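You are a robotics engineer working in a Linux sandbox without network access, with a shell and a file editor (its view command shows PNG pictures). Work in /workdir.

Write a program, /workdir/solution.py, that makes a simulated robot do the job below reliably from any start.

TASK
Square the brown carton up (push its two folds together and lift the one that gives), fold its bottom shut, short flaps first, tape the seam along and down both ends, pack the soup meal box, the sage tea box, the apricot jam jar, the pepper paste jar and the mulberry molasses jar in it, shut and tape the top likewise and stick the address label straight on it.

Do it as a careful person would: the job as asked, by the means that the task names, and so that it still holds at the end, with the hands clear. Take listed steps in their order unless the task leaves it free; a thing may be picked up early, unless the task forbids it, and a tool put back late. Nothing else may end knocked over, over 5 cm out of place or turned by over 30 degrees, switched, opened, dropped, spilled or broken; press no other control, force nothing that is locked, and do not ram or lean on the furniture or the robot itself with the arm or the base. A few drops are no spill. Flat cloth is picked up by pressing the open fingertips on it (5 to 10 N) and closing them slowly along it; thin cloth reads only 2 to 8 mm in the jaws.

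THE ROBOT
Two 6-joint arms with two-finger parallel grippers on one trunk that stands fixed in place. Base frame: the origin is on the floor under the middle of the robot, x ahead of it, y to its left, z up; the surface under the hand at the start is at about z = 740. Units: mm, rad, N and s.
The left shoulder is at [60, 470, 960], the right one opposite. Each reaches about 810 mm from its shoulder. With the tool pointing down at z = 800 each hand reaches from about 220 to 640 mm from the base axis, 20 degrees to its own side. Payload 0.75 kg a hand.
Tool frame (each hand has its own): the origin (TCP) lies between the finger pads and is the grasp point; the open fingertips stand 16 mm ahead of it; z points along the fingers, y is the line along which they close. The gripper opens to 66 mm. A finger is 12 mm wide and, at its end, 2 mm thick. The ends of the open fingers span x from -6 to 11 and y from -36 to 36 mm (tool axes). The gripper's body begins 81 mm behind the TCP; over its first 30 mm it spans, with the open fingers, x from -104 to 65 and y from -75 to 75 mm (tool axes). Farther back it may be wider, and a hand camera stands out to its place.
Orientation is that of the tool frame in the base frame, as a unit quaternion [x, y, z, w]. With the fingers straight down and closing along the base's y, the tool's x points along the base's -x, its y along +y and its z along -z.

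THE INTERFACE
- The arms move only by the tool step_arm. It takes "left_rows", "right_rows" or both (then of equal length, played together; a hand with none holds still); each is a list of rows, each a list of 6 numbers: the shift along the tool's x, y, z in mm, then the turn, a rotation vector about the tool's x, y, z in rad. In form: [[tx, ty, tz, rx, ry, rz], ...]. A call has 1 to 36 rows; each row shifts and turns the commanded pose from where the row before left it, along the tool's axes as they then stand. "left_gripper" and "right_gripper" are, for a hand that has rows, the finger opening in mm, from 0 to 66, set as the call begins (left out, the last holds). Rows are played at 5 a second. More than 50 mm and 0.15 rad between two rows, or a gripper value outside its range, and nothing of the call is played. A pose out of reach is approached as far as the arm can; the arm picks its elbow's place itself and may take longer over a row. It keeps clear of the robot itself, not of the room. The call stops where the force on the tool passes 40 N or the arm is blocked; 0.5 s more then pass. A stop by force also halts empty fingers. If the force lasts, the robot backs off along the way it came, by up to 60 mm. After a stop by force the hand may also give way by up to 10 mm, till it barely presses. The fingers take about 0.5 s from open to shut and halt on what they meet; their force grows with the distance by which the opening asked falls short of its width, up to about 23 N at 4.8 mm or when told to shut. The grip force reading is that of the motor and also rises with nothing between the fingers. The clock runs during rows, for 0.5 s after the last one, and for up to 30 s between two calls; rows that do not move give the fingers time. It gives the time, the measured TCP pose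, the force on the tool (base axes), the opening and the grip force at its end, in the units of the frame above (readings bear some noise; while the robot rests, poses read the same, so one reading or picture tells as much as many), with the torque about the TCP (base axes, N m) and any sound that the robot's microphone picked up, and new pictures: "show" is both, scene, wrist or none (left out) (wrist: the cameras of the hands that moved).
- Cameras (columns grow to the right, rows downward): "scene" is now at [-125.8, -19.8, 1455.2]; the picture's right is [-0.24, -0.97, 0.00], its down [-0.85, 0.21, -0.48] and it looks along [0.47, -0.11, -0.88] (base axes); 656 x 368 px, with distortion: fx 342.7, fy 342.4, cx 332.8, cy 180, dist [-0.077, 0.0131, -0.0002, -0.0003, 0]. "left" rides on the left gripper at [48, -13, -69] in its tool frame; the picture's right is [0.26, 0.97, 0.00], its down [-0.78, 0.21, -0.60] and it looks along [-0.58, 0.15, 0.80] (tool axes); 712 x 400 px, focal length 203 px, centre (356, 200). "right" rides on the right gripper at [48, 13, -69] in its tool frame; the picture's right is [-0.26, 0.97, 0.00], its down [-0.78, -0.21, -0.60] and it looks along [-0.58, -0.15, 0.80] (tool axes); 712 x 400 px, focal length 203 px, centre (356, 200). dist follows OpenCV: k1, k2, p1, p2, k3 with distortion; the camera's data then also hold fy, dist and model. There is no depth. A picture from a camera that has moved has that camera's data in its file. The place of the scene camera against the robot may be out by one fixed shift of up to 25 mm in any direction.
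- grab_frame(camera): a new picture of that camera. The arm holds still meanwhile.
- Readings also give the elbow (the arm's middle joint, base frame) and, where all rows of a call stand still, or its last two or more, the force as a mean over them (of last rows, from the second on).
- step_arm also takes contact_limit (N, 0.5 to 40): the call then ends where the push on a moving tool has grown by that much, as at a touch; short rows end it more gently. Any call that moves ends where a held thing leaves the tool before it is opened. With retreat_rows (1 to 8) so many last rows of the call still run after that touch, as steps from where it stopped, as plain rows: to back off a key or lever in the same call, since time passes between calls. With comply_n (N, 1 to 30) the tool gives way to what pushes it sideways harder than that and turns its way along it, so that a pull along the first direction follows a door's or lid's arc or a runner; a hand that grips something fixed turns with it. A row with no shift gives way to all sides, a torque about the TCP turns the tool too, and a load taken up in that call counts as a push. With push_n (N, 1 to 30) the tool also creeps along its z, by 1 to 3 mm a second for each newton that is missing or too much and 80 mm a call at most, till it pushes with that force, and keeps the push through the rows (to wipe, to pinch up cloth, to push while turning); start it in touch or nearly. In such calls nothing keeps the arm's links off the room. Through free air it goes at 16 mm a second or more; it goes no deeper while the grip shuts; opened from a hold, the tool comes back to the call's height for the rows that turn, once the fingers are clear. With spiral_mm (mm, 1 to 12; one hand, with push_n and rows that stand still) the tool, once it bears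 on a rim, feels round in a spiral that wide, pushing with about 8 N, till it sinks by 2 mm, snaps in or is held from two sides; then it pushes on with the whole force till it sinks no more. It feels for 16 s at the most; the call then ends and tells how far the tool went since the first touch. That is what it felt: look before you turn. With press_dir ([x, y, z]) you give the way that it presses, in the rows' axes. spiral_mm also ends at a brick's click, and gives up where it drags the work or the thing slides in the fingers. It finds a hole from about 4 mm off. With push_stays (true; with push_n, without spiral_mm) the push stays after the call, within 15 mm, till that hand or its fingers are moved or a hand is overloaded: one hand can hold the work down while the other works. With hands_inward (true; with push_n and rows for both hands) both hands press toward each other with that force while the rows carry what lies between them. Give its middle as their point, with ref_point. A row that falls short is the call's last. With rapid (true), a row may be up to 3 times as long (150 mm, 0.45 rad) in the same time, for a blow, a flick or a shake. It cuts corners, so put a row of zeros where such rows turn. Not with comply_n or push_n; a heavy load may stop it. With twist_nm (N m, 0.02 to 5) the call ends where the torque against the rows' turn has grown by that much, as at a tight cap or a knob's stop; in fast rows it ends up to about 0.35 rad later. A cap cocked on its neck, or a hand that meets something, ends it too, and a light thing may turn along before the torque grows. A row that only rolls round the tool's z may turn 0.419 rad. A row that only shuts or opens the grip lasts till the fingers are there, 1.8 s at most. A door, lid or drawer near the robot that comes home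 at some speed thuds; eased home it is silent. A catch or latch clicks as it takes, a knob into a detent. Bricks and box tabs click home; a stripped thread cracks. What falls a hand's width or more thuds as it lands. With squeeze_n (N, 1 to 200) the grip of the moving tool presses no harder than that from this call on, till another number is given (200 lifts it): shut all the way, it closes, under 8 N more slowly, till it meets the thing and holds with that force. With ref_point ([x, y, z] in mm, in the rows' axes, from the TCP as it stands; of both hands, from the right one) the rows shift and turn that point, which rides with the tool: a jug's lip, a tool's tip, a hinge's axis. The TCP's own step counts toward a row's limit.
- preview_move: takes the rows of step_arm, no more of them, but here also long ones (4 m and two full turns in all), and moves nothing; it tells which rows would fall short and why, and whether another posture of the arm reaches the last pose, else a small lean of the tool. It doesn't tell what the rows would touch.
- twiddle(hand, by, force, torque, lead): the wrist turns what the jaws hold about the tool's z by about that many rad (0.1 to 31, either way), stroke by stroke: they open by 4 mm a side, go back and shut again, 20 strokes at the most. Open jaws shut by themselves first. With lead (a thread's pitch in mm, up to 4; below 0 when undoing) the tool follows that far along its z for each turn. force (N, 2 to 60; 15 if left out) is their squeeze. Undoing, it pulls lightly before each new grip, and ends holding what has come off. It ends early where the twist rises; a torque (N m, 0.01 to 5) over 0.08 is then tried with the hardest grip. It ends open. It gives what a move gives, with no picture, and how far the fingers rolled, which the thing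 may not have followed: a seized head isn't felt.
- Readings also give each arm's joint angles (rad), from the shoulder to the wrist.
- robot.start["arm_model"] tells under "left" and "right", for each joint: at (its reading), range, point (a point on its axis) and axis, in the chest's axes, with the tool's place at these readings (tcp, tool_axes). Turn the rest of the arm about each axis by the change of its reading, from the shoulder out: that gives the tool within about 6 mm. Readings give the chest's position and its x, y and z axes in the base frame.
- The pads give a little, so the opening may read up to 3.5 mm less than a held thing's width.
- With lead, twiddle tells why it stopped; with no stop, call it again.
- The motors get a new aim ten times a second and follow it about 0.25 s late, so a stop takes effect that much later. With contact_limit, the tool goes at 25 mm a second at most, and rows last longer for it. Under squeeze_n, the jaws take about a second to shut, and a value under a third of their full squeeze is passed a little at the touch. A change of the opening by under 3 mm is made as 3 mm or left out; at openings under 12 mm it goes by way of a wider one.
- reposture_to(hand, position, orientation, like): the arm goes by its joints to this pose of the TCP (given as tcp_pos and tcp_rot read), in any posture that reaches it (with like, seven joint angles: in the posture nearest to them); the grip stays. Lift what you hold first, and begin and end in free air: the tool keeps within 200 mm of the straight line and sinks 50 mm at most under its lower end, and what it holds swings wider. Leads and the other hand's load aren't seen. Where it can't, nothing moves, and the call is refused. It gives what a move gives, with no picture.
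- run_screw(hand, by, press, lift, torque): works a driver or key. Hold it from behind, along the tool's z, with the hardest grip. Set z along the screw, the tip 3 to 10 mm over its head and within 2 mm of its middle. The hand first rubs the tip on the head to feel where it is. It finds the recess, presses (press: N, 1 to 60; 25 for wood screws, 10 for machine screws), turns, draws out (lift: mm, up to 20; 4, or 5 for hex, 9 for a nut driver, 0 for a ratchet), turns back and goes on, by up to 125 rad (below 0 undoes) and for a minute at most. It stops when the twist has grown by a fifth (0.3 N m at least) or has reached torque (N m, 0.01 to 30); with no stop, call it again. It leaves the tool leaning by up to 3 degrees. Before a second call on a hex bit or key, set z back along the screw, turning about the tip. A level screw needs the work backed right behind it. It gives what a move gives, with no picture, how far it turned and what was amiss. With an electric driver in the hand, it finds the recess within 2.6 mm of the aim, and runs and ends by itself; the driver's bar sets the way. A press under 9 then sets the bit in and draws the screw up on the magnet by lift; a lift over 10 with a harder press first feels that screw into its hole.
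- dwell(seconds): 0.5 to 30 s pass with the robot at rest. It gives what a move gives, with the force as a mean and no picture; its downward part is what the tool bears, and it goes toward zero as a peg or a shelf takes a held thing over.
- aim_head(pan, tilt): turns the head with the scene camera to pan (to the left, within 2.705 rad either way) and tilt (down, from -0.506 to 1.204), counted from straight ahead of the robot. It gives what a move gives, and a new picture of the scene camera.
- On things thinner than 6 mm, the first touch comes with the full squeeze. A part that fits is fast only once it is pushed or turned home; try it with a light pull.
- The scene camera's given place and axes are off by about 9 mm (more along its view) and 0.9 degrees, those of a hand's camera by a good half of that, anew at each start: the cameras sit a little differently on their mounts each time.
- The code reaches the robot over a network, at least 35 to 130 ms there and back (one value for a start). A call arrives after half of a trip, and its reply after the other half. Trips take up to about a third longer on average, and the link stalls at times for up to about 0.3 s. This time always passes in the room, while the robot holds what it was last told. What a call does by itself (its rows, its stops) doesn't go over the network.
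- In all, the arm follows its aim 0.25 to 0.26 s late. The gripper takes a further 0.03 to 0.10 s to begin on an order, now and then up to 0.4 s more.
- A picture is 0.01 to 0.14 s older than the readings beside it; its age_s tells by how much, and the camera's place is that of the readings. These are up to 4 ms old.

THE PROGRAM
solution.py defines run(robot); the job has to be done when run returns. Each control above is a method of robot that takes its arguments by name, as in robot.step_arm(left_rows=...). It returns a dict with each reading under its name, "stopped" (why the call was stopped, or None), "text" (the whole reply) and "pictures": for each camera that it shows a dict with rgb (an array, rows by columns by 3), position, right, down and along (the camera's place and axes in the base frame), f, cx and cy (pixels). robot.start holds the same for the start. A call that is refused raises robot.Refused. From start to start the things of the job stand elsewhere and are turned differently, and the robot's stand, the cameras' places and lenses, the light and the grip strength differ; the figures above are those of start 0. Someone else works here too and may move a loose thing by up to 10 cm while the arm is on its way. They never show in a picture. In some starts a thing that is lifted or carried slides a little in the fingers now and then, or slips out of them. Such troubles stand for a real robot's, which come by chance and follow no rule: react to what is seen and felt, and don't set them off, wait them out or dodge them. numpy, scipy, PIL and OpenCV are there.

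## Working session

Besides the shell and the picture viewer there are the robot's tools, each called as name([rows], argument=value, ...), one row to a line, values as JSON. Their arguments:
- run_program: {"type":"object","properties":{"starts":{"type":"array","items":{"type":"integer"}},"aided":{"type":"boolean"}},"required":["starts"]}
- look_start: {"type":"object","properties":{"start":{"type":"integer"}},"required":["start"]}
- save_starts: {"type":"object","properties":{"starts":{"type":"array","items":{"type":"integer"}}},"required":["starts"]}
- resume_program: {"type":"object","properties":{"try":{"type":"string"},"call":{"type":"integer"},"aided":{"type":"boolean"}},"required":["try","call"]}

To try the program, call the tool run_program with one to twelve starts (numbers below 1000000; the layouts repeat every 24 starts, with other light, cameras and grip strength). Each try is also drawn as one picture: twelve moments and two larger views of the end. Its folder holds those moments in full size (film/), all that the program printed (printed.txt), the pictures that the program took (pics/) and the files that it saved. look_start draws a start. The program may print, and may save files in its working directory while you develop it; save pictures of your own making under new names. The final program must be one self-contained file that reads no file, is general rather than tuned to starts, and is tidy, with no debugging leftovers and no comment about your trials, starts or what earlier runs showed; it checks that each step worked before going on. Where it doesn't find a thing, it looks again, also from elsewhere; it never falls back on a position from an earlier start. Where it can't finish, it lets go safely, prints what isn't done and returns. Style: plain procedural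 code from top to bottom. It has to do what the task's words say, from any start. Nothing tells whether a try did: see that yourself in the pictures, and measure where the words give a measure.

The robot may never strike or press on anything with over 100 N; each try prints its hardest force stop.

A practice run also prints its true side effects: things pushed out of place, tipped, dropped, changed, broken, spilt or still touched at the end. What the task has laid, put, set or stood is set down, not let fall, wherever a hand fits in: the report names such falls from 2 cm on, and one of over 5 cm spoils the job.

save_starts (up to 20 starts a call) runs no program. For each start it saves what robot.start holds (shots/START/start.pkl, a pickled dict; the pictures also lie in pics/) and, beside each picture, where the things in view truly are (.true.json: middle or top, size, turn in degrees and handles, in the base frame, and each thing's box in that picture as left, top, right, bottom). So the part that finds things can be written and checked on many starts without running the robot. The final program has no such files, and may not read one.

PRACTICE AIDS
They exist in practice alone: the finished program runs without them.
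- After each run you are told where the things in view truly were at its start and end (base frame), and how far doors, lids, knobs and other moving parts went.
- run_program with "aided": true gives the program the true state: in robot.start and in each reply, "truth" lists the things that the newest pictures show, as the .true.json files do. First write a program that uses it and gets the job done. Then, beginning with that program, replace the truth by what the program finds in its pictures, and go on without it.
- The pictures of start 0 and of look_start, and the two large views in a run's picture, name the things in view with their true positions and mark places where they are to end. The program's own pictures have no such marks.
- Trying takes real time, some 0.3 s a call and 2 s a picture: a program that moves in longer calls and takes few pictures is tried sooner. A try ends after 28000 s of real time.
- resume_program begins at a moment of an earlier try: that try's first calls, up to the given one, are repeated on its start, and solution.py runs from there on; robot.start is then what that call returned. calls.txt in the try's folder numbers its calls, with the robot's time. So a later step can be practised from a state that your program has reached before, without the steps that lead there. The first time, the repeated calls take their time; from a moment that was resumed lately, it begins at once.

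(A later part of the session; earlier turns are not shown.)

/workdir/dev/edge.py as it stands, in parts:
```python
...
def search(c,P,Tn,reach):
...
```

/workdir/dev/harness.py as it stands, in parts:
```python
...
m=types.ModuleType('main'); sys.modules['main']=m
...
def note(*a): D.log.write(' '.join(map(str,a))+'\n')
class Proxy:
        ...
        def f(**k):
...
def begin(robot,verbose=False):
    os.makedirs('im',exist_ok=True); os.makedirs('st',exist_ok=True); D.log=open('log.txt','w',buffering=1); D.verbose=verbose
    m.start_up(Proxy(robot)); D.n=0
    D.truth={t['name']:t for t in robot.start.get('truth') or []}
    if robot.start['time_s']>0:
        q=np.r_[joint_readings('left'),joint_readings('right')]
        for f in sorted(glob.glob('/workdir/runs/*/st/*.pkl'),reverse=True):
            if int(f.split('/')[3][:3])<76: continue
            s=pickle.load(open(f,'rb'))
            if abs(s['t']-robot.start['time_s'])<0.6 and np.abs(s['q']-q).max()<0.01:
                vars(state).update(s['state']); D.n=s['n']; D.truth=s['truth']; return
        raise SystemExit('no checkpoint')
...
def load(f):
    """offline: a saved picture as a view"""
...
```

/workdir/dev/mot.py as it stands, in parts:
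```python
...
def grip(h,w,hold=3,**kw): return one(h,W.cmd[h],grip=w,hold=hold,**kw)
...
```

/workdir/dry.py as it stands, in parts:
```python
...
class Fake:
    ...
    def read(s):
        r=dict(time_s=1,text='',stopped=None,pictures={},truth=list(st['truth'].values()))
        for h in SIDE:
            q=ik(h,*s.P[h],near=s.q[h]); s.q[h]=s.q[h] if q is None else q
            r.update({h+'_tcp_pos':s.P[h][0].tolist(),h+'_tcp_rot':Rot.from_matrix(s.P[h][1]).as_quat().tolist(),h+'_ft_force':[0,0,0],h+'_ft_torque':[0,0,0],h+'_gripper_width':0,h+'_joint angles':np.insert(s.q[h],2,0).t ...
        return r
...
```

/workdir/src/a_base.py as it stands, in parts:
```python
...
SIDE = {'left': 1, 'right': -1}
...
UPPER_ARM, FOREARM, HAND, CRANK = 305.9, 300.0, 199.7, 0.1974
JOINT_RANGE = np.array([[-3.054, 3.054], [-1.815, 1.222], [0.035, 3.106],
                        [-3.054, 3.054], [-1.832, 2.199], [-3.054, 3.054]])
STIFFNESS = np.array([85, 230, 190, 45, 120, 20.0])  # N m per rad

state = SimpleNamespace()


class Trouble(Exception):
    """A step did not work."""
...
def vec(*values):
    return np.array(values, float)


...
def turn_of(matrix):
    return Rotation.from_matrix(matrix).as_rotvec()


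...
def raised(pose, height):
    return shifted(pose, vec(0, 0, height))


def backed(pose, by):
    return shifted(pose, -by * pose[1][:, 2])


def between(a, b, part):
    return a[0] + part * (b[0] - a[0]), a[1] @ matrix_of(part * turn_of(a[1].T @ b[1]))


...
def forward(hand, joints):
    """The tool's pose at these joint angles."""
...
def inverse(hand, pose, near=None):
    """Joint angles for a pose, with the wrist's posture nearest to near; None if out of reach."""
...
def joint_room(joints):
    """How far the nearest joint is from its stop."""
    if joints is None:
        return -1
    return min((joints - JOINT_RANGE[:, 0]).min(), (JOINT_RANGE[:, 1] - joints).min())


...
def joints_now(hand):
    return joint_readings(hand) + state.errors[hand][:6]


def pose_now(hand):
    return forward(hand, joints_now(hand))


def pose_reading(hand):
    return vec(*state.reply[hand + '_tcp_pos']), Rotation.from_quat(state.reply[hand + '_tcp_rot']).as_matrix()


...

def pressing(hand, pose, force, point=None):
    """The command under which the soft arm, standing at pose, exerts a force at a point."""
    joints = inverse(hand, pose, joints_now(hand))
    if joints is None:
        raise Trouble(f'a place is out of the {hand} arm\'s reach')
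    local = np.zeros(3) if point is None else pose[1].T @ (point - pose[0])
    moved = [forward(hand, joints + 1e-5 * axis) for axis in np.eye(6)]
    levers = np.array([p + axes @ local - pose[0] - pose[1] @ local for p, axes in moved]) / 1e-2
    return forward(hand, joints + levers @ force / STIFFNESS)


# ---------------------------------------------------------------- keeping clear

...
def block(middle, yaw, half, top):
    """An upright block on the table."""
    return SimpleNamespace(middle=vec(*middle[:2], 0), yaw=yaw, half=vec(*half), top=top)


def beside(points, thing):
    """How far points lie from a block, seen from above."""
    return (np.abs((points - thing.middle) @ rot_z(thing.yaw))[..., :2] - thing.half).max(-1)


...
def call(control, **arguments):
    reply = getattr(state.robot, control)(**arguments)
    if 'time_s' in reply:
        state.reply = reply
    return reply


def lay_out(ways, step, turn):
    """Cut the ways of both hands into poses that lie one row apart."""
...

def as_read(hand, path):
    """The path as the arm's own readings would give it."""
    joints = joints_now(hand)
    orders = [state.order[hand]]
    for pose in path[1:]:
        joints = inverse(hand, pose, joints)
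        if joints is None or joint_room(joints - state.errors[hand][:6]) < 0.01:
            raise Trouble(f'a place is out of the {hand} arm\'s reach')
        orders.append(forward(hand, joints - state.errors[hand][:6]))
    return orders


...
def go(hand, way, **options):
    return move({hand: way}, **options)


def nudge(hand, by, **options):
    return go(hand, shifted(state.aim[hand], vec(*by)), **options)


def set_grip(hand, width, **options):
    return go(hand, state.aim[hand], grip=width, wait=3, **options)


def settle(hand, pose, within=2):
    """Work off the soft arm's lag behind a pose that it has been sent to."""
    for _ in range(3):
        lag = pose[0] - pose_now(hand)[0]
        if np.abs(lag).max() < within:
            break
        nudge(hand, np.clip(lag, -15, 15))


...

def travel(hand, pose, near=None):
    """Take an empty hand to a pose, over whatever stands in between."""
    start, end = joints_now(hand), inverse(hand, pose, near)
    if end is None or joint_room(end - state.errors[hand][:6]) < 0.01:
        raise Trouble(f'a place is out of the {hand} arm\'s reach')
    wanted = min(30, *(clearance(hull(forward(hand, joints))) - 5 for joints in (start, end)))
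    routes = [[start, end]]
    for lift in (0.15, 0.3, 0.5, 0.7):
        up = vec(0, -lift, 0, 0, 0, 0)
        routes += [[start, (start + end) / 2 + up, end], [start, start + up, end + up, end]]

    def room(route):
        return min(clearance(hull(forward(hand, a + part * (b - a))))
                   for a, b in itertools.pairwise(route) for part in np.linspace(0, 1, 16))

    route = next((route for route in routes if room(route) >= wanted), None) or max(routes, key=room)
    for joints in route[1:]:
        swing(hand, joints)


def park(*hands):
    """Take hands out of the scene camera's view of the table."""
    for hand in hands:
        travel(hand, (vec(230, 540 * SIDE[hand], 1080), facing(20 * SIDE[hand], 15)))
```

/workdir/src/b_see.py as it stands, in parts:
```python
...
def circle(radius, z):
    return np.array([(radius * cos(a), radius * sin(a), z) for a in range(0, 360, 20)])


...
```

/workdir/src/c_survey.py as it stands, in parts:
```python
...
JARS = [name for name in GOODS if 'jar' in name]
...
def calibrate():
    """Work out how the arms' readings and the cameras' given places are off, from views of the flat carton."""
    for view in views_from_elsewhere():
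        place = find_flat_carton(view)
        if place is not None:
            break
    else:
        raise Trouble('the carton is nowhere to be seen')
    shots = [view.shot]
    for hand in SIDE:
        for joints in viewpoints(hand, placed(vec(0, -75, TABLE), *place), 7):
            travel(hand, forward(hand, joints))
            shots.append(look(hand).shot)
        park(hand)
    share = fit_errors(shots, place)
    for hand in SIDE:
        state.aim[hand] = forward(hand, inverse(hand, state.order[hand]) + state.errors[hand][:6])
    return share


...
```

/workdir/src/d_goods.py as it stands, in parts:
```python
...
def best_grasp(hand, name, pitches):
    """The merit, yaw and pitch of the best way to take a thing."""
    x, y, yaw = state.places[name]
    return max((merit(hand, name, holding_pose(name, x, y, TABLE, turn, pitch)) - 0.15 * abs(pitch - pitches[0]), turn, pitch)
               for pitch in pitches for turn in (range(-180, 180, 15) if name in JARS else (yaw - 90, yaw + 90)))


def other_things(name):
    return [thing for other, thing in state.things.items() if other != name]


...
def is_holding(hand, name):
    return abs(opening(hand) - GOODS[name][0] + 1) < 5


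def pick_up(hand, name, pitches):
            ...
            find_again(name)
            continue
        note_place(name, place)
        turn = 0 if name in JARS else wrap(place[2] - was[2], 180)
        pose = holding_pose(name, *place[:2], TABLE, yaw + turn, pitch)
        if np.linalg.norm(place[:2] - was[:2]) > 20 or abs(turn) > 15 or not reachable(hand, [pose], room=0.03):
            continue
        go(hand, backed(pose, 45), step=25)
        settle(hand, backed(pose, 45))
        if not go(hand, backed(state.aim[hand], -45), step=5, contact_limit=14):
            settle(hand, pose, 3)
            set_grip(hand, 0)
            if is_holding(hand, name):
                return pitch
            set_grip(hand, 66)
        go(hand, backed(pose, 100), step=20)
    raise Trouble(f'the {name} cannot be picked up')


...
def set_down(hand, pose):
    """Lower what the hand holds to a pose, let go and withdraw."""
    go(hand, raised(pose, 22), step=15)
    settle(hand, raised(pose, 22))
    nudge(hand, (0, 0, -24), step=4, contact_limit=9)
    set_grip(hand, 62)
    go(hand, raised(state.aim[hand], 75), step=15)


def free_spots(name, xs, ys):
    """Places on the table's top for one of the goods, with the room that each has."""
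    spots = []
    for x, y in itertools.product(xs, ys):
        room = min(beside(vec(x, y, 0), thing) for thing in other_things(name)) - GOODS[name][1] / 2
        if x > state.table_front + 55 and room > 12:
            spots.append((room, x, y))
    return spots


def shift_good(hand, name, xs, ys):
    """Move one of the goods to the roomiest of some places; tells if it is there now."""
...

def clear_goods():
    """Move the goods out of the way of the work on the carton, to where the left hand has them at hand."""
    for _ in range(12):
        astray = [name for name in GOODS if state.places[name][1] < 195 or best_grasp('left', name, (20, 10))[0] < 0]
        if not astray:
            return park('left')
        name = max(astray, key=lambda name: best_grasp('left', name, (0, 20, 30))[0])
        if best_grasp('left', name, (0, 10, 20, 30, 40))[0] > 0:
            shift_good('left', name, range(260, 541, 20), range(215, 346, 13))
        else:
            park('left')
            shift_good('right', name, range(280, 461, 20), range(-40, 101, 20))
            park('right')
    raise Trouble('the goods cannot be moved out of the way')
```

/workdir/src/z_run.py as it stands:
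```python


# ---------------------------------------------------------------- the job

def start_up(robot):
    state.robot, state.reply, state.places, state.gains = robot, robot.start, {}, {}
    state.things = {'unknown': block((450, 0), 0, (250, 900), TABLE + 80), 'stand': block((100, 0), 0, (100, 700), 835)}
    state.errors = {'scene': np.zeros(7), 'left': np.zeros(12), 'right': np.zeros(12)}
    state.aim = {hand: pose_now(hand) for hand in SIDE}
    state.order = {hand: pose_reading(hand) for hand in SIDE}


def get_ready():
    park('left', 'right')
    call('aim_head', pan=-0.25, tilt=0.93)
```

run_program(starts=[0,4])

```text
start 0: the program ran to its end; ended at 344 s after 249 calls; force stops 0; side effects: none; picture: runs/078_start0/film.png
truly, at the start (base frame, mm): brown carton middle [395.0, -225.0, 742.0], turned -90.0 degrees; soup meal box middle [424.0, 32.0, 754.0], turned -46.0 degrees; brown carton inside top [350.0, -225.0, 818.0], turned -90.0 degrees; sage tea box middle [385.0, 181.0, 753.0], turned 118.0 degrees; apricot jam jar middle [268.0, 204.0, 770.0], turned 156.0 degrees; pepper paste jar middle [531.0, 94.0, 770.0], turned 77.0 degrees; mulberry molasses jar middle [290.0, 120.0, 770.0], turned -90.0 degrees; address label middle [520.0, -15.0, 815.0], turned -90.0 degrees; brown carton left bottom flap middle [310.0, -190.0, 748.0], turned to 0.0 degrees (shut 90.0, open 0.0); brown carton left wall middle [395.0, -190.0, 748.0], turned to 2.0 degrees (shut 90.0, open 0.0); brown carton front bottom flap middle [306.0, -225.0, 742.0], turned to 0.0 degrees (shut 90.0, open 0.0); brown carton left top flap middle [480.0, -190.0, 748.0], turned to 0.0 degrees (shut 90.0, open 0.0); brown carton front top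 flap middle [484.0, -225.0, 742.0], turned to 0.0 degrees (shut 90.0, open 0.0); label feeder middle [546.0, -15.0, 777.0], turned -90.0 degrees; brown carton back bottom flap middle [306.0, -375.0, 751.0], turned to 0.0 degrees (shut 90.0, open 0.0); brown carton back wall middle [395.0, -375.0, 751.0], turned to 178.0 degrees (shut 90.0, open 0.0)
truly, at the end (base frame, mm): brown carton middle [395.0, -225.0, 742.0], turned -90.0 degrees; soup meal box middle [424.0, 32.0, 754.0], turned -46.0 degrees; brown carton inside top [350.0, -225.0, 818.0], turned -90.0 degrees; sage tea box middle [385.0, 181.0, 753.0], turned 118.0 degrees; apricot jam jar middle [268.0, 204.0, 770.0], turned 156.0 degrees; pepper paste jar middle [531.0, 94.0, 770.0], turned 77.0 degrees; mulberry molasses jar middle [290.0, 120.0, 770.0], turned -90.0 degrees; address label middle [520.0, -15.0, 815.0], turned -90.0 degrees; brown carton back bottom flap middle [306.0, -375.0, 751.0], turned to 0.0 degrees (shut 90.0, open 0.0); red tape gun middle [414.0, -606.0, 769.0], turned 10.0 degrees; brown carton back wall middle [395.0, -375.0, 751.0], turned to 178.0 degrees (shut 90.0, open 0.0); brown carton back top flap middle [484.0, -375.0, 751.0], turned to 0.0 degrees (shut 90.0, open 0.0)
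truly, parts that move: brown carton left bottom flap turns from 90 (shut) to 0 (open) degrees: 0 at the start, 0 to 0 on the way, 0 at the end; brown carton left wall turns from 90 (shut) to 0 (open) degrees: 2 at the start, 2 to 2 on the way, 2 at the end; brown carton front bottom flap turns from 90 (shut) to 0 (open) degrees: 0 at the start, 0 to 0 on the way, 0 at the end; brown carton left top flap turns from 90 (shut) to 0 (open) degrees: 0 at the start, 0 to 0 on the way, 0 at the end; brown carton front top flap turns from 90 (shut) to 0 (open) degrees: 0 at the start, 0 to 0 on the way, 0 at the end; brown carton back bottom flap turns from 90 (shut) to 0 (open) degrees: 0 at the start, 0 to 0 on the way, 0 at the end; brown carton back wall turns from 90 (shut) to 0 (open) degrees: 178 at the start, 178 to 178 on the way, 178 at the end; brown carton back top flap turns from 90 (shut) to 0 (open) degrees: 0 at the start, 0 to 0 on the way, 0 at the end

start 4: the program ran to its end; ended at 340 s after 249 calls; force stops 0; side effects: none; picture: runs/078_start4/film.png
truly, at the start (base frame, mm): brown carton middle [344.0, -171.0, 742.0], turned -62.0 degrees; soup meal box middle [406.0, 44.0, 754.0], turned -85.0 degrees; brown carton inside top [305.0, -193.0, 818.0], turned -62.0 degrees; sage tea box middle [533.0, 246.0, 753.0], turned -175.0 degrees; apricot jam jar middle [290.0, 29.0, 770.0], turned -85.0 degrees; pepper paste jar middle [372.0, 189.0, 770.0], turned -111.0 degrees; mulberry molasses jar middle [348.0, 314.0, 770.0], turned -172.0 degrees; address label middle [520.0, 62.0, 815.0], turned -112.0 degrees; brown carton left wall middle [328.0, -140.0, 748.0], turned to 2.0 degrees (shut 90.0, open 0.0); brown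 carton left top flap middle [403.0, -100.0, 748.0], turned to 0.0 degrees (shut 90.0, open 0.0); brown carton front top flap middle [423.0, -129.0, 742.0], turned to 0.0 degrees (shut 90.0, open 0.0); brown carton left bottom flap middle [253.0, -181.0, 748.0], turned to 0.0 degrees (shut 90.0, open 0.0); brown carton front bottom flap middle [266.0, -213.0, 742.0], turned to 0.0 degrees (shut 90.0, open 0.0); brown carton back wall middle [415.0, -304.0, 751.0], turned to 178.0 degrees (shut 90.0, open 0.0); brown carton back top flap middle [493.0, -262.0, 751.0], turned to 0.0 degrees (shut 90.0, open 0.0); label feeder middle [544.0, 53.0, 777.0], turned -112.0 degrees
truly, at the end (base frame, mm): soup meal box middle [406.0, 44.0, 754.0], turned -85.0 degrees; sage tea box middle [533.0, 246.0, 753.0], turned -175.0 degrees; pepper paste jar middle [372.0, 189.0, 770.0], turned -111.0 degrees; mulberry molasses jar middle [348.0, 314.0, 770.0], turned -172.0 degrees; address label middle [520.0, 62.0, 815.0], turned -112.0 degrees; red tape gun middle [414.0, -506.0, 769.0], turned 10.0 degrees; brown carton back bottom flap middle [337.0, -346.0, 751.0], turned to 0.0 degrees (shut 90.0, open 0.0); brown carton back wall middle [415.0, -304.0, 751.0], turned to 178.0 degrees (shut 90.0, open 0.0)
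truly, parts that move: brown carton left wall turns from 90 (shut) to 0 (open) degrees: 2 at the start, 2 to 2 on the way, 2 at the end; brown carton left top flap turns from 90 (shut) to 0 (open) degrees: 0 at the start, 0 to 0 on the way, 0 at the end; brown carton front top flap turns from 90 (shut) to 0 (open) degrees: 0 at the start, 0 to 0 on the way, 0 at the end; brown carton left bottom flap turns from 90 (shut) to 0 (open) degrees: 0 at the start, 0 to 0 on the way, 0 at the end; brown carton front bottom flap turns from 90 (shut) to 0 (open) degrees: 0 at the start, 0 to 0 on the way, 0 at the end; brown carton back wall turns from 90 (shut) to 0 (open) degrees: 178 at the start, 178 to 178 on the way, 178 at the end; brown carton back top flap turns from 90 (shut) to 0 (open) degrees: 0 at the start, 0 to 0 on the way, 0 at the end; brown carton back bottom flap turns from 90 (shut) to 0 (open) degrees: 0 at the start, 0 to 0 on the way, 0 at the end
```

```bash
cd /workdir; cat > tmp/t.py <<'E'
import sys; sys.path.insert(0,'/workdir/dev')
from harness import *
np.set_printoptions(precision=1)
im=np.full((520,1080,3),255,np.uint8)
for si,s in enumerate((0,4)):
  d=pickle.load(open(f'runs/078_start{s}/data.pkl','rb'))
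  for hi,h in enumerate(SIDE):
    R=[r for r in d if r[0]==h]; E=[];DQ=[];CR=[]
    for a,b in zip(R,R[1:]):
        if b[1]=='move': E.append(b[3]-b[2]); DQ.append(b[2]-a[3])
        if b[1]=='dwell': CR.append(b[3]-a[3])
    E=np.array(E)*1e3;DQ=np.array(DQ)*1e3
    print(s,h,'creep',np.abs(CR).max(0)*1e3,'up',vec(*[np.median(E[DQ[:,j]>30,j]) for j in range(6)]),'down',vec(*[np.median(E[DQ[:,j]<-30,j]) for j in range(6)]))
    for j in range(6):
        for x,y in zip(DQ[:,j],E[:,j]):
            cv2.circle(im,(int(90+180*j+np.clip(x,-85,85)),int(130+260*si-4*y)),2,(0,0,255) if hi else (255,0,0),-1)
        cv2.line(im,(180*j,0),(180*j,520),(0,0,0)); cv2.line(im,(0,130+260*si),(1080,130+260*si),(180,180,180))
cv2.imwrite('tmp/m.png',im)
E
python3 tmp/t.py
```

```text
0 left creep [ 3.  3.  5. 12.  4. 11.] up [-6.5  5.6 -2.7 -7.5 -1.9 -8.6] down [ 4.7 31.4 17.6  8.3  7.5  6.3]
0 right creep [3. 5. 9. 6. 4. 5.] up [-4.9  8.7 -0.4 -6.3 -4.6 -5. ] down [ 2.6 35.8 16.9  8.7  5.7  2.7]
4 left creep [ 2.  5.  7. 10.  3.  5.] up [-4.1  4.7 -1.4 -6.2 -3.5 -9.1] down [ 4.1 30.3 18.3 10.4  6.   8.1]
4 right creep [ 4.  9. 16.  7.  9.  7.] up [-5.9  4.7 -1.7 -6.8 -1.8 -8. ] down [ 4.6 34.2 15.9  8.1  5.2  4.6]
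```

View /workdir/tmp/m.png

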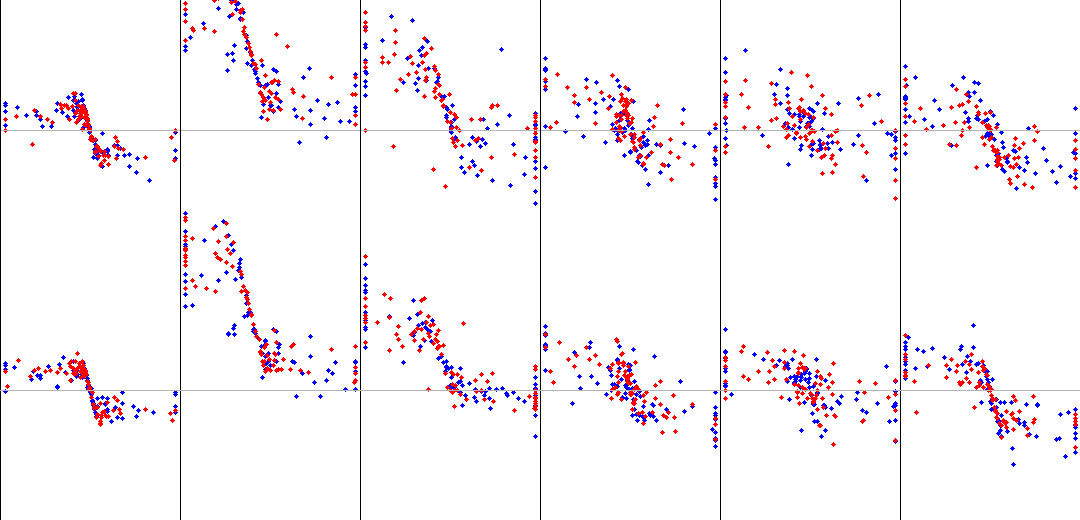

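```bash
cd /workdir; cat > tmp/t.py <<'E'
import sys; sys.path.insert(0,'/workdir/dev')
from harness import *
from scipy.optimize import least_squares
np.set_printoptions(precision=1)
S=[]
for s in (0,4):
  d=pickle.load(open(f'runs/078_start{s}/data.pkl','rb'))
  for h in SIDE:
    R=[r for r in d if r[0]==h]
    for a,b in zip(R,R[1:]):
        if b[1]=='move': S.append((h,a[3],b[2],b[3],b[5],b[6]))
print('fk',np.std([forward(s[0],s[3])[0]-s[4][0] for s in S],0),np.abs([forward(s[0],s[3])[0]-s[4][0] for s in S]).max(0))
def levers(h,q):
    # how fast the wrist centre, the elbow and the tool sink per joint
    def z(q):
        p,R=forward(h,q); return vec(UPPER_ARM*np.cos(q[1]+CRANK),(p-HAND*R[:,2])[2],p[2])
    return np.array([(z(q)-z(q+1e-5*a))/1e-2 for a in np.eye(6)])
L=np.array([levers(s[0],s[2]) for s in S]); A=np.array([s[1] for s in S]); Cm=np.array([s[2] for s in S]); B=np.array([s[3] for s in S])
def pred(x,j,mode):
    g=L[:,j]@x[:3] if mode else x[0]+0*A[:,0]
    d=x[3]+x[4]*np.abs(g)*(mode==2)
    return np.clip(A[:,j],Cm[:,j]+(g-d)*1e-3,Cm[:,j]+(g+d)*1e-3)
for mode in (0,1,2):
    P=[]
    for j in range(6):
        r=least_squares(lambda x:np.r_[(pred(x,j,mode)-B[:,j])*1e3,0.02*x],[5,5,5,6,0],loss='soft_l1',f_scale=2); P.append(pred(r.x,j,mode))
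        print(mode,j,r.x,'%.1f'%np.std(r.fun))
    e=np.array([forward(s[0],q)[0]-forward(s[0],s[3])[0] for s,q in zip(S,np.array(P).T)]); print('cart',e.std(0),np.percentile(np.abs(e),95,0))
e=np.array([forward(s[0],s[2])[0]-forward(s[0],s[3])[0] for s in S]); print('raw',e.mean(0),e.std(0))
E
python3 tmp/t.py
```

```text
fk [0.3 0.4 0.4] [1.  1.1 1.2]
0 0 [-0.3  0.   0.   5.1  0. ] 1.9
0 1 [20.6 -0.   0.  13.2  0. ] 5.5
0 2 [7.9 0.  0.  9.1 0. ] 5.5
0 3 [-0.2  0.   0.   5.3  0. ] 4.7
0 4 [0.5 0.  0.  3.4 0. ] 4.8
0 5 [-1.3  0.   0.   6.6  0. ] 4.0
cart [0.9 0.9 2.3] [1.9 1.7 4.7]
1 0 [0. 0. 0. 5. 0.] 1.9
1 1 [24.1 24.9 12.  12.4  0. ] 3.5
1 2 [ 0.  23.3  3.5  9.1  0. ] 5.5
1 3 [ 0.   0.  49.8  4.   0. ] 3.7
1 4 [ 0.   0.  35.9  3.   0. ] 4.2
1 5 [0.  0.  0.  6.9 0. ] 4.0
cart [0.8 0.8 1.4] [1.6 1.6 2.6]
2 0 [0. 0. 0. 5. 0.] 1.9
2 1 [21.2 21.1 16.8  2.9  0.5] 2.8
2 2 [ 0.  24.8  2.4  5.   0.5] 5.5
2 3 [ 0.   0.  47.   3.6  0.2] 3.7
2 4 [ 0.   0.  34.9  2.4  0.3] 4.2
2 5 [0.  0.  0.  6.9 0. ] 4.0
cart [0.8 0.8 1.2] [1.6 1.6 2.2]
raw [ 1.   0.2 12.5] [2.2 2.3 5.8]
```

```bash
cd /workdir; cat >> tmp/t.py <<'E'
print('---')
def pred2(x,j):
    g=L[:,j,1]*x[0]+L[:,j,2]*x[1]; d=x[2]+0.45*np.abs(g)
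    return np.clip(A[:,j],Cm[:,j]+(g-d)*1e-3,Cm[:,j]+(g+d)*1e-3)
P=[]
for j in range(6):
    r=least_squares(lambda x:np.r_[(pred2(x,j)-B[:,j])*1e3,0.02*x],[5,5,5],loss='soft_l1',f_scale=2); P.append(pred2(r.x,j)); print(j,r.x)
e=np.array([forward(s[0],q)[0]-forward(s[0],s[3])[0] for s,q in zip(S,np.array(P).T)]); print('cart',e.std(0),np.percentile(np.abs(e),95,0))
E
python3 tmp/t.py | sed -n '/---/,$p'
```

```text
---
0 [0. 0. 5.]
1 [35.4 10.6  3.2]
2 [24.6  2.6  5.5]
3 [ 0.  44.2  3.1]
4 [ 0.  33.3  2.1]
5 [0.  0.  6.9]
cart [0.8 0.8 1.2] [1.6 1.7 2.3]
```

```bash
cd /workdir; python3 - <<'E'
s=open('/workdir/src/a_base.py').read()
s=s.replace("""STIFFNESS = np.array([85, 230, 190, 45, 120, 20.0])  # N m per rad
""","""STIFFNESS = np.array([85, 230, 190, 45, 120, 20.0])  # N m per rad
# How far the joints sag for each metre of the wrist's and the tool's lever, and how far they trail unloaded (rad).
WRIST_SAG = np.array([0, 0.0354, 0.0246, 0, 0, 0])
TOOL_SAG = np.array([0, 0.0106, 0.0026, 0.044, 0.033, 0])
PLAY = np.array([0.005, 0.0032, 0.0055, 0.0031, 0.0021, 0.0069])
""")
a=s.index('def pressing('); b=s.index('# ---------------------------------------------------------------- keeping clear')
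s=s[:a]+'''def levers(hand, joints, *points):
    """How points that ride with the tool move with each joint, in m per rad."""
    def places(trial):
        position, axes = forward(hand, trial)
        return position + np.array(points) @ axes.T

    return (np.array([places(joints + 1e-5 * axis) for axis in np.eye(6)]) - places(joints)).swapaxes(0, 1) / 1e-2


def pressing(hand, pose, force, point=(0, 0, 0)):
    """The aim under which the soft arm, standing at pose, exerts a force at a point of the tool."""
    joints = inverse(hand, pose, joints_now(hand))
    if joints is None:
        raise Trouble(f'a place is out of the {hand} arm\\'s reach')
    return forward(hand, joints + levers(hand, joints, point)[0] @ force / STIFFNESS)


def order_for(hand, joints, senses):
    """The joint readings to ask for so that the joints, turning in these senses, get to these true angles."""
    tool, wrist, load = levers(hand, joints, (0, 0, 0), (0, 0, -HAND), state.load[hand][1])[..., 2]
    sag = -(TOOL_SAG * tool + WRIST_SAG * wrist + state.load[hand][0] * load / STIFFNESS)
    return joints - state.errors[hand][:6] + state.trim[hand] - sag + senses * (PLAY + 0.45 * np.abs(sag))


'''+s[b:]
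a=s.index('def as_read('); b=s.index('def go(')
s=s[:a]+'''def orders_for(hand, path):
    """For each pose of a path: the pose to ask for, and the senses in which the joints turn there."""
    joints, orders = inverse(hand, path[0], joints_now(hand)), [(state.order[hand], state.senses[hand])]
    for pose in path[1:]:
        before, joints = joints, inverse(hand, pose, joints)
        if joints is None or joint_room(joints - state.errors[hand][:6]) < 0.02:
            raise Trouble(f'a place is out of the {hand} arm\\'s reach')
        senses = np.clip(orders[-1][1] + (joints - (joints if before is None else before)) / 0.002, -1, 1)
        orders.append((forward(hand, order_for(hand, joints, senses)), senses))
    return orders


def move(ways, step=30, turn=0.09, wait=0, grip=None, **options):
    """Move hands through poses ({hand: pose or list of poses}); tells why it stopped, if it did."""
    ways = {hand: [way] if isinstance(way, tuple) else list(way) for hand, way in ways.items()}
    paths = {hand: path + path[-1:] * wait for hand, path in lay_out(ways, step, turn).items()}
    orders = {hand: orders_for(hand, path) for hand, path in paths.items()}
    for hand in ways if grip is not None else ():
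        options[hand + '_gripper'] = grip[hand] if isinstance(grip, dict) else grip
    count = len(next(iter(paths.values()))) - 1
    for first in range(0, count, 36):
        last = min(first + 36, count)
        for hand in ways:
            options[hand + '_rows'] = [np.r_[a[1].T @ (b[0] - a[0]), turn_of(a[1].T @ b[1])].tolist()
                                       for (a, _), (b, _) in itertools.pairwise(orders[hand][first:last + 1])]
        reply = call('step_arm', **options)
        for hand in ways:
            state.aim[hand], (state.order[hand], state.senses[hand]) = paths[hand][last], orders[hand][last]
            if reply['stopped']:
                note_stop(hand, orders[hand][first:last + 1], reply)
        if reply['stopped']:
            return reply['stopped']
    return None


def note_stop(hand, orders, reply):
    """Work out where the robot's command lies after a call has ended early."""
    state.aim[hand], state.order[hand] = pose_now(hand), pose_reading(hand)
    row = re.search(r'in row (\\d+)', reply['text'])
    if row:
        k = min(int(row.group(1)), len(orders) - 1)
        (a, _), (b, state.senses[hand]) = orders[k - 1], orders[k]
        if 'on the row\\'s line' in reply['text']:
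            along = b[0] - a[0]
            state.order[hand] = between(a, b, (pose_reading(hand)[0] - a[0]) @ along / max(along @ along, 1e-6))


'''+s[b:]
a=s.index('def settle('); b=s.index('def travel(')
s=s[:a]+'''def settle(hand, within=2):
    """In free air, work off what the arm still lags behind its aim."""
    for _ in range(3):
        if np.abs(state.aim[hand][0] - pose_now(hand)[0]).max() < within:
            break
        short = inverse(hand, state.aim[hand], joints_now(hand)) - joints_now(hand)
        state.trim[hand] = state.trim[hand] + np.clip(short, -0.02, 0.02) * (short * state.senses[hand] > 0)
        state.senses[hand] = np.where(np.abs(short) > 0.002, np.sign(short), state.senses[hand])
        go(hand, state.aim[hand], wait=1)


def swing(hand, joints, halvings=3):
    """Go to these joint angles, all joints together."""
    state.trim[hand] = np.zeros(6)
    senses = np.sign(joints - joints_now(hand))
    order = np.clip(order_for(hand, joints, senses), *JOINT_RANGE.T)
    position, axes = forward(hand, order)
    try:
        call('reposture_to', hand=hand, position=position.tolist(), like=np.insert(order, 2, 0).tolist(),
             orientation=Rotation.from_matrix(axes).as_quat().tolist())
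        state.aim[hand], state.order[hand], state.senses[hand] = forward(hand, joints), (position, axes), senses
    except state.robot.Refused:
        if not halvings:
            raise Trouble(f'the {hand} arm finds no way') from None
        swing(hand, (joints_now(hand) + joints) / 2, halvings - 1)
        swing(hand, joints, halvings - 1)


'''+s[b:]
open('/workdir/src/a_base.py','w').write(s)

s=open('/workdir/src/z_run.py').read()
s=s.replace("""    state.aim = {hand: pose_now(hand) for hand in SIDE}
    state.order = {hand: pose_reading(hand) for hand in SIDE}
""","""    state.aim, state.order, state.senses, state.trim, state.load = {}, {}, {}, {}, {}
    for hand in SIDE:
        state.aim[hand], state.order[hand], state.load[hand] = pose_now(hand), pose_reading(hand), NO_LOAD
        state.senses[hand], state.trim[hand] = np.zeros(6), np.zeros(6)
""")
open('/workdir/src/z_run.py','w').write(s)
s=open('/workdir/src/a_base.py').read()
s=s.replace("\nstate = SimpleNamespace()\n","NO_LOAD = 0, (0, 0, 0)  # a weight, and where it hangs in the tool\n\nstate = SimpleNamespace()\n")
open('/workdir/src/a_base.py','w').write(s)

s=open('/workdir/src/c_survey.py').read()
s=s.replace("""        state.aim[hand] = forward(hand, inverse(hand, state.order[hand]) + state.errors[hand][:6])
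""","""        state.aim[hand] = pose_now(hand)
""")
open('/workdir/src/c_survey.py','w').write(s)

s=open('/workdir/src/d_goods.py').read()
s=s.replace("""        settle(hand, backed(pose, 45))
        if not go(hand, backed(state.aim[hand], -45), step=5, contact_limit=14):
            settle(hand, pose, 3)
            set_grip(hand, 0)
            if is_holding(hand, name):
""","""        settle(hand)
        go(hand, backed(pose, 38), step=5)
        if not go(hand, pose, step=5, contact_limit=12):
            set_grip(hand, 0)
            if is_holding(hand, name):
                state.load[hand] = 1.5 if name in JARS else 0.5, (0, 0, 0)
""")
s=s.replace("""    go(hand, raised(pose, 22), step=15)
    settle(hand, raised(pose, 22))
    nudge(hand, (0, 0, -24), step=4, contact_limit=9)
    set_grip(hand, 62)
""","""    go(hand, raised(pose, 24), step=15)
    settle(hand)
    go(hand, raised(pose, 16), step=4)
    go(hand, raised(pose, -2), step=4, contact_limit=8)
    state.load[hand] = NO_LOAD
    set_grip(hand, 62)
""")
s=s.replace("""    spots = []
    for x, y in itertools.product(xs, ys):
        room = min(beside(vec(x, y, 0), thing) for thing in other_things(name)) - GOODS[name][1] / 2
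        if x > state.table_front + 55 and room > 12:
""","""    things = other_things(name) + [block(state.places[box], state.places[box][2], (62, 15), 0)
                                   for box in GOODS if box not in JARS + [name]]
    spots = []
    for x, y in itertools.product(xs, ys):
        room = min(beside(vec(x, y, 0), thing) for thing in things) - GOODS[name][1] / 2
        if x > state.table_front + 50 and room > 8:
""")
a=s.index('def clear_goods')
s=s[:a]+'''def clear_goods():
    """Move the goods out of the way of the work on the carton, to where the left hand can take them."""
    for attempt in range(14):
        astray = [name for name in GOODS if state.places[name][1] < 195]
        if not astray:
            astray = [name for name in GOODS if attempt < 8 and best_grasp('left', name, packing_pitches(name))[0] < 0]
        if not astray:
            return park('left')
        worth, name = max((best_grasp('left', name, (0, 10, 20, 30, 40))[0], name) for name in astray)
        if worth > -3:
            shift_good('left', name, range(260, 561, 20), range(215, 346, 13))
        else:
            park('left')
            shift_good('right', name, range(280, 461, 20), range(-40, 101, 20))
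            park('right')
    raise Trouble('the goods cannot be moved out of the way')


def packing_pitches(name):
    return (5,) if name in JARS else (20,)
'''
open('/workdir/src/d_goods.py','w').write(s)
s=open('/workdir/dev/harness.py').read()
s=s.replace("if int(f.split('/')[3][:3])<76: continue","if int(f.split('/')[3][:3])<79: continue")
s+='''
_move=m.move
def _logged(ways,**k):
    r=_move(ways,**k)
    note('      lag',*[(pose_now(h)[0]-state.aim[h][0]).round().astype(int) for h in ways]); return r
m.move=move=_logged
'''
open('/workdir/dev/harness.py','w').write(s)
E
grep -n "as_read\|settle(" src/*.py
```

```text
src/a_base.py:322:def settle(hand, within=2):
src/d_goods.py:64:        settle(hand)
src/d_goods.py:95:    settle(hand)
```

```bash
cd /workdir; for r in 025 028 030; do echo "## $r"; cut -c1-190 runs/$r*/printed.txt | tail -n 27; done
```

```text
## 025
#1  l [424  28 829] e[ 0 -4  9] [-1  0 -1] F[ 1 -2  3] w66 
#2  l [425  30 804] e[ 1 -6  9] [-1  0  0] F[ 0 -1  4] w66 backwall=178 leftwall=2
#3  l [417  18 786] e[ -6 -18  26] [-2 -1 -2] F[-4 -1 19] w64 backwall=178 leftwall=2
#4  l [420  20 784] e[ -4 -16  24] [-2 -1 -1] F[-7  4 17] w0 
#5  l [420  38 832] e[ -4   2 -18] [1 1 0] F[-1  0 -3] w0 
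#6  l [403 324 788] e[ 3 -6  6] [-1 -1  0] F[ 1 -1  2] w0 
#7  l [404 323 765] e[ 4 -7  6] [-1 -1  0] F[ 0 -1  3] w0 
#8  l [403 323 763] e[ 3 -7  4] [-1 -1  0] F[ 2 -1  2] w66 
#9  l [395 331 852] e[-5  1 -7] [0 1 0] F[-1  0 -4] w66 
#20 head C[395, -225, 742] y-90 t0 backwall=178 leftwall=2
#26  l [341 -45 845] e[0 5 3] [1 0 0] F[-4  7  1] w0 r [ 348 -481  842] e[-1  8 -1] [ 1 -1  0] F[-5  2  1] w46 
#27  l [342 -58 772] e[1 4 1] [1 0 1] F[-5  6  3] w0 r [ 352 -478  770] e[ 3  8 -1] [ 1 -1 -1] F[-2 -1  2] w46 
#28  l [343 -59 757] e[ 2  2 21] [0 0 1] F[-3  3  3] w0 stopped in row 9 (left hand): touch 
#29  r [ 352 -478  760] e[ 2  9 24] [ 2 -1 -1] F[-1 -1  1] w46 stopped in row 7 (right hand): touch 
#30  l [348 -72 757] e[13 12  3] [1 0 1] F[-6 15  8] w0 r [ 356 -466  760] e[ 7 -6  1] [ 1 -2 -2] F[  3 -11   1] w46 
#31  r [ 355 -465  784] e[ 6 -5 -2] [ 0 -2 -2] F[  4 -10  -4] w46 
#32  r [ 358 -460  786] e[  9 -20   0] [-1 -3 -3] F[  2 -22  -1] w46 C[358, -194, 742] y-92 t0 backwall=169 leftwall=10
#33  r [ 356 -437  841] e[ 7 -9  0] [ 0 -2 -2] F[  3 -10   0] w46 C[359, -193, 742] y-92 t0 backwall=145 leftwall=34
#34  l [ 370 -122  757] e[31 21  1] [1 0 2] F[-7 24 10] w0 r [ 352 -390  906] e[ 3 -1  3] [ 1 -1 -2] F[-1 -4  4] w46 C[368, -249, 743] y-95 t1 backwall=97 leftwall=82 rightwall=82
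#35  l [ 349 -112  757] e[10  6 -7] [1 0 1] F[  7 -10  -2] w0 
#36  l [316  -7 870] e[-3  2 -4] [1 0 0] F[ 3 -7 -2] w0 C[354, -154, 742] y-89 t0 backwall=152 leftwall=27 rightwall=27
#37  r [ 352 -369  905] e[3 2 2] [ 1 -1  0] F[ 3 -1  1] w46 C[354, -154, 742] y-89 t0 backwall=152 leftwall=27 rightwall=27
#38  r [ 350 -296  888] e[2 2 3] [ 1 -1  0] F[-4 -2  0] w46 C[354, -154, 742] y-89 t0 backwall=152 frontB=1 leftwall=27
#40  r [ 347 -359  907] e[-2  7 -4] [ 1  0 -1] F[ 0  1 -3] w46 C[354, -154, 742] y-89 t0 backwall=152 frontB=1 leftwall=27
#41  r [ 347 -410  937] e[-2  6 -4] [ 1  0 -1] F[ 0  1 -3] w46 C[354, -154, 742] y-89 t0 backwall=152 frontB=1 leftwall=27
#43 snap scene C[354, -154, 742] y-89 t0 backwall=152 frontB=1 leftwall=27
## 028
resumed from /workdir/runs/023_start0/st/0042.pkl
#43  r [ 356 -338 1029] e[ 0  3 -4] [1 1 0] F[ 0  0 -3] w66 
#44  r [ 171 -210 1006] e[4 4 2] [ 1  0 -1] F[0 1 2] w66 C[339, -187, 742] y-98 t0 backwall=106 frontB=1 leftwall=73 rightwall=73
#45  r [ 182 -209  943] e[1 4 6] [1 0 0] F[-1  0  2] w66 C[339, -187, 742] y-98 t0 backwall=106 frontB=1 leftwall=73 rightwall=73
#46  r [ 256 -205  910] e[3 5 6] [1 0 0] F[-1  1  2] w66 C[344, -189, 742] y-96 t0 backwall=107 frontB=1 leftwall=72 rightwall=72
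#47  r [ 257 -206  909] e[3 4 5] [ 0 -1  0] F[-2 -1  2] w4 C[348, -180, 745] y-99 t3 backB=-15 backwall=113 frontB=1 leftwall=66 rightwall=66
#48  r [ 330 -207 1004] e[ 0 -1 -5] [0 0 0] F[ 0  0 -4] w2 C[291, -160, 831] y-91 t47 backB=-6 backwall=115 frontB=1 leftwall=64 rightwall=64
#49  r [ 442 -198 1019] e[ 1 -2  0] [ 0  0 -1] F[-8 -4 -4] w2 C[287, -160, 928] y-91 t94 backB=-4 backwall=110 frontB=1 leftwall=69 rightwall=69
#50  r [ 445 -196  980] e[4 0 6] [ 0  0 -1] F[1 1 1] w2 C[291, -157, 887] y-91 t94 backB=-4 backwall=110 frontB=1 leftwall=69 rightwall=69
#51  r [ 447 -198  967] e[12 -2 20] [ 2 -2 -1] F[ 4  0 16] w3 C[301, -159, 875] y-92 t94 backB=3 backwall=110 frontB=1 leftwall=69 rightwall=69
#52  r [ 447 -198  967] e[12 -2 21] [ 2 -2 -1] F[-2 -1  1] w66 C[290, -158, 866] y-92 t90 backB=-1 backwall=110 frontB=1 leftwall=69 rightwall=69
#53  r [ 435 -232 1018] e[ 0  4 -8] [0 2 0] F[ 0  1 -3] w66 C[290, -158, 866] y-92 t90 backB=-1 backwall=110 frontB=1 leftwall=69 rightwall=69
#54  r [ 378 -432 1026] e[3 4 0] [1 0 0] F[5 0 2] w66 C[290, -158, 866] y-92 t90 backB=-1 frontB=1 frontT=1 leftwall=69 rightwall=69
## 030
resumed from /workdir/runs/028_start0/st/0050.pkl
#51  r [ 450 -180  968] e[ 9 -3  8] [ 1  0 -1] F[6 0 9] w2 C[302, -141, 869] y-91 t91 backB=-3 backwall=110 frontB=1 leftwall=69 rightwall=69
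[ 446. -198.  917.] [-0.02, -1.0, 0.0]
[373. -88. 913.] [378.0, -58.0, 914.0]
#52  l [ 394    7 1032] e[-4  3 -2] [0 0 0] F[-6  5 -2] w0 
#53  l [398 -28 990] e[0 9 3] [1 0 0] F[-7  7 -1] w0 C[302, -141, 869] y-91 t91 backB=-3 backwall=110 frontB=1 leftwall=69 rightwall=69
#54  l [407 -65 986] e[ 9 12 -1] [1 0 1] F[-7 10 -1] w0 C[291, -189, 869] y-91 t91 backB=-3 backwall=91 frontB=1 leftB=4 leftwall=88 rightwall=88
#55  l [407 -82 985] e[ 9 11  0] [1 0 1] F[-8 12 -2] w0 C[294, -230, 869] y-91 t91 backB=-3 backwall=76 frontB=1 leftB=9 leftwall=103 rightwall=103
#56  l [ 403 -100  979] e[5 8 0] [1 0 0] F[-10  14  -2] w0 C[309, -269, 868] y-91 t91 backB=-3 backwall=60 frontB=1 leftB=10 leftwall=119
#57  l [ 402 -114  972] e[4 7 2] [1 0 0] F[-12  16  -1] w0 C[326, -294, 866] y-91 t90 backB=-6 backT=1 backwall=49 frontB=1 leftB=11 leftwall=130
#58  l [ 395 -129  948] e[-3  3  6] [1 0 0] F[-11  17   4] w0 C[339, -307, 866] y-91 t90 backB=-4 backT=4 backwall=45 frontB=1 leftB=7 leftT=-1 leftwall=135
#59  l [ 393 -133  933] e[-5 -1 12] [ 0  0 -1] F[-3  4  7] w0 C[342, -310, 867] y-91 t90 backB=-2 backT=5 backwall=45 frontB=1 leftB=5 leftT=-1 leftwall=135
#60  l [400 -51 977] e[ 2  0 -9] [1 1 0] F[  8 -10   0] w0 C[294, -193, 869] y-92 t91 backB=-2 backwall=91 frontB=1 leftB=1 leftwall=88 rightwall=88
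#62 snap scene C[294, -193, 869] y-92 t91 backB=-2 backwall=91 frontB=1 leftB=1 leftwall=88 rightwall=88
```

```bash
cd /workdir; cat m; for r in 039 040 042; do echo "## $r"; grep "lW\|leftwall\|backwall" runs/$r*/printed.txt | sed 's/e\[[^]]*\] \[[^]]*\]//g; s/wall/W/g; s/left/l/g; s/right/r/g; s/front/f/g; s/back/b/g' | cut -c1-170; head -1 runs/$r*/printed.txt; done
```

```text
#!/bin/bash
# m run cols scale names...
r=$(ls -d /workdir/runs/$1*|head -1); c=$2; s=$3; shift 3; f=""
for n in "$@"; do f="$f $(ls $r/im/$n.png)"; done
rm -f /workdir/tmp/m.png; python3 /workdir/mont.py /workdir/tmp/m.png $c $s $f
## 039
#17  l [ 301 -113  931]  F[-2  6  6] w66 r [ 302 -278  923]  F[2 0 6] w66 C[288, -194, 866] y-90 t90 bB=-2 fT=1 lB=91 lT=-1 lW=87 rB=106 rW=87
#18  l [ 342 -126  958]  F[-5  8  3] w66 r [ 343 -263  954]  F[-4 -3 10] w66 C[285, -194, 866] y-90 t90 bB=-2 bW=92 fB=40 lB=91 lW=87 rB=91 rW=87
#19  l [ 340 -125  951]  F[-2  2  0] w42 r [ 347 -265  948]  F[ 1 -1  2] w41 stopped in row 4 (r hand): the held thing l the tool; the commanded pose is now the measured 
#20  l [ 340 -126  948]  F[-1 -1  5] w41 r [ 347 -272  945]  F[0 6 6] w41 C[277, -201, 866] y-91 t90 bB=-2 bW=90 fB=61 lB=88 lW=89 rB=89 rW=89
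#22  r [ 348 -382 1022]  F[ 0  0 -4] w54 C[279, -202, 866] y-91 t90 bB=-2 bW=92 fB=53 lB=88 lT=-1 lW=87 rB=85 rW=87
#24  r [ 430 -233  989]  F[0 0 2] w66 C[279, -202, 866] y-91 t90 bB=-2 bW=92 fB=53 lB=88 lT=-1 lW=87 rB=85 rW=87
#25  r [ 392 -237  981]  F[ 9  0 -1] w66 C[274, -201, 867] y-94 t90 bB=1 bW=92 fB=53 lB=88 lT=-1 lW=87 rB=85 rW=87
#26  r [ 369 -240  976]  F[11 -2  8] w66 C[264, -199, 866] y-97 t90 bB=14 bW=91 fB=54 lB=89 lT=-1 lW=88 rB=86 rW=88
#27  r [ 371 -238  968]  F[ 9 -2 10] w66 C[263, -199, 866] y-97 t90 bB=14 bW=91 fB=54 lB=89 lT=-1 lW=88 rB=86 rW=88
#28  l [336 -48 966]  F[ 4 -8 -2] w43 C[253, -108, 885] y-105 t97 bB=2 bW=92 fB=50 lB=88 lT=-1 lW=87 rB=85 rW=87
#29  r [ 361 -228  931]  F[1 0 5] w66 stopped in row 7 (l hand): the held thing l the tool; the commanded pose is now the measured one C[254, -106, 882] y-108 t93 bB=2 bW
resumed from /workdir/runs/031_start0/st/0013.pkl
## 040
#24  r [ 406 -238  978]  F[10  0  6] w0 C[268, -199, 866] y-97 t90 bB=22 bW=91 fB=54 lB=89 lT=-1 lW=88 rB=86 rW=88
#25  r [ 381 -234  937]  F[ 3 -3 13] w0 C[266, -199, 866] y-97 t90 bB=90 bW=90 fB=54 lB=89 lW=89 rB=89 rW=89
#27  l [340 -40 981]  F[ 5 -7 -1] w66 C[266, -188, 866] y-99 t90 bB=90 bW=92 fB=30 lB=89 lW=87 rB=89 rW=87
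#29  l [ 323 -130  945]  F[-8 11 16] w66 C[270, -189, 866] y-99 t90 bB=90 bW=92 fB=39 lB=89 lT=-1 lW=87 rB=89 rW=87
#30  r [ 369 -291 1018]  F[ 0  0 -4] w0 C[274, -191, 866] y-103 t90 bB=52 bW=92 fB=30 lB=88 lT=-1 lW=87 rB=88 rW=87
resumed from /workdir/runs/039_start0/st/0022.pkl
## 042
#29  l [ 264 -135 1016]  F[-2  9 -1] w0 C[266, -188, 866] y-99 t90 bB=90 bW=92 fB=30 fT=2 lB=89 lT=-1 lW=87 rB=89 rW=87
#30  l [ 305 -157  959]  F[-8 12  4] w0 C[267, -188, 866] y-99 t90 bB=90 bW=92 fB=54 fT=1 lB=89 lT=-1 lW=87 rB=89 rW=87
#31  l [ 322 -162  936]  F[ 0 -2  8] w0 C[267, -191, 866] y-99 t90 bB=90 bW=91 fB=90 fT=1 lB=89 lW=88 rB=89 rW=88
#33  l [ 288 -126 1018]  F[  2 -10   0] w0 r [ 394 -319 1036]  F[ 0  0 -4] w0 C[250, -187, 866] y-105 t90 bB=52 bW=91 fB=52 lB=88 lT=-1 lW=88 rB=88 rW=88
#34  l [ 343 -128 1013]  F[-8 10 -2] w56 C[250, -187, 866] y-105 t90 bB=52 bW=91 fB=52 lB=88 lT=-1 lW=88 rB=88 rW=88
#35  l [ 346 -135  943]  F[ 2 -4 14] w56 C[251, -187, 866] y-105 t90 bB=85 bW=91 fB=90 fT=1 lB=89 lT=-1 lW=88 rB=89
resumed from /workdir/runs/040_start0/st/0027.pkl
```

```bash
cd /workdir; tail -n 17 runs/023*/printed.txt | cut -c1-190; ls runs/023*/im/*.png | tail -n 18 | xargs -n1 basename | tr '\n' ' '; ./m 023 3 0.6 033s 035s 036r 037s 037r 033l 2>&1 | tail -n 1
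```

```text
#20 head C[395, -225, 742] y-90 t0 backwall=178 leftwall=2
#26  l [334 -11 845] e[0 6 2] [1 0 0] F[-4  6  1] w0 r [ 344 -443  843] e[0 8 0] [1 0 0] F[-5  2  1] w66 
#27  l [336 -24 772] e[2 4 1] [0 0 1] F[-5  6  3] w0 r [ 346 -443  771] e[2 8 0] [1 0 0] F[-3 -1  2] w66 
#28  l [336 -26 757] e[ 2  3 21] [0 0 1] F[-2  1  3] w0 stopped in row 8 (left hand): touch 
#29  r [ 345 -443  760] e[ 1  8 24] [1 0 0] F[0 1 0] w66 stopped in row 7 (right hand): touch 
#30  l [347 -37 757] e[13 13  3] [1 0 1] F[-6 17 10] w0 r [ 351 -431  760] e[ 7 -6  0] [ 1 -1 -1] F[  4 -12   0] w66 
#31  r [ 350 -430  782] e[ 6 -5 -3] [ 0 -1 -1] F[ 3 -9 -4] w66 
#32  r [ 354 -425  785] e[ 10 -21   0] [-1 -2 -2] F[  3 -24   0] w66 C[349, -159, 742] y-93 t0 backwall=169 leftwall=10
#33  r [ 358 -404  840] e[  4 -11  -2] [ 0 -1 -2] F[ -1 -14   1] w66 C[351, -159, 742] y-92 t0 backwall=146 leftwall=33 rightwall=33
#34  r [ 360 -297  907] e[ 6 -5  5] [ 1  0 -2] F[-1 -9  8] w66 C[351, -161, 743] y-92 t1 backwall=94 leftwall=85 rightwall=85
#35  l [339 -21 757] e[ 5  4 -5] [1 0 1] F[ 5 -6 -3] w0 
#36  l [311  82 871] e[-3 -2 -1] [0 0 0] F[ 4 -5 -2] w0 C[351, -161, 742] y-92 t0 backwall=93 leftwall=86 rightwall=86
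#37  r [ 356 -274  908] e[2 1 5] [ 1  0 -1] F[-3 -5  3] w66 C[348, -159, 742] y-93 t0 backwall=87 leftwall=92 rightwall=92
#38  r [ 357 -204  887] e[ 1 -3  1] [ 0  0 -1] F[-6 -6  2] w66 C[340, -188, 748] y-98 t3 backT=-5 backwall=48 leftwall=131 rightwall=131
#39  r [ 358 -264  916] e[2 6 2] [1 0 0] F[4 2 0] w66 C[339, -187, 742] y-99 t0 backwall=83 leftwall=96 rightwall=96
#40  r [ 355 -307  950] e[-2  4 -4] [1 1 0] F[-1  0 -4] w66 C[339, -187, 742] y-98 t0 backwall=105 leftwall=74 rightwall=74
#42 snap scene C[339, -187, 742] y-98 t0 backwall=106 leftwall=73 rightwall=73
003l.png 011l.png 012l.png 020s.png 025s.png 032s.png 033r.png 033s.png 034r.png 034s.png 036s.png 037r.png 037s.png 038r.png 038s.png 039s.png 040s.png 042s.png ls: cannot access '/workdir/runs/023_start0/im/033l.png': No such file or directory
```

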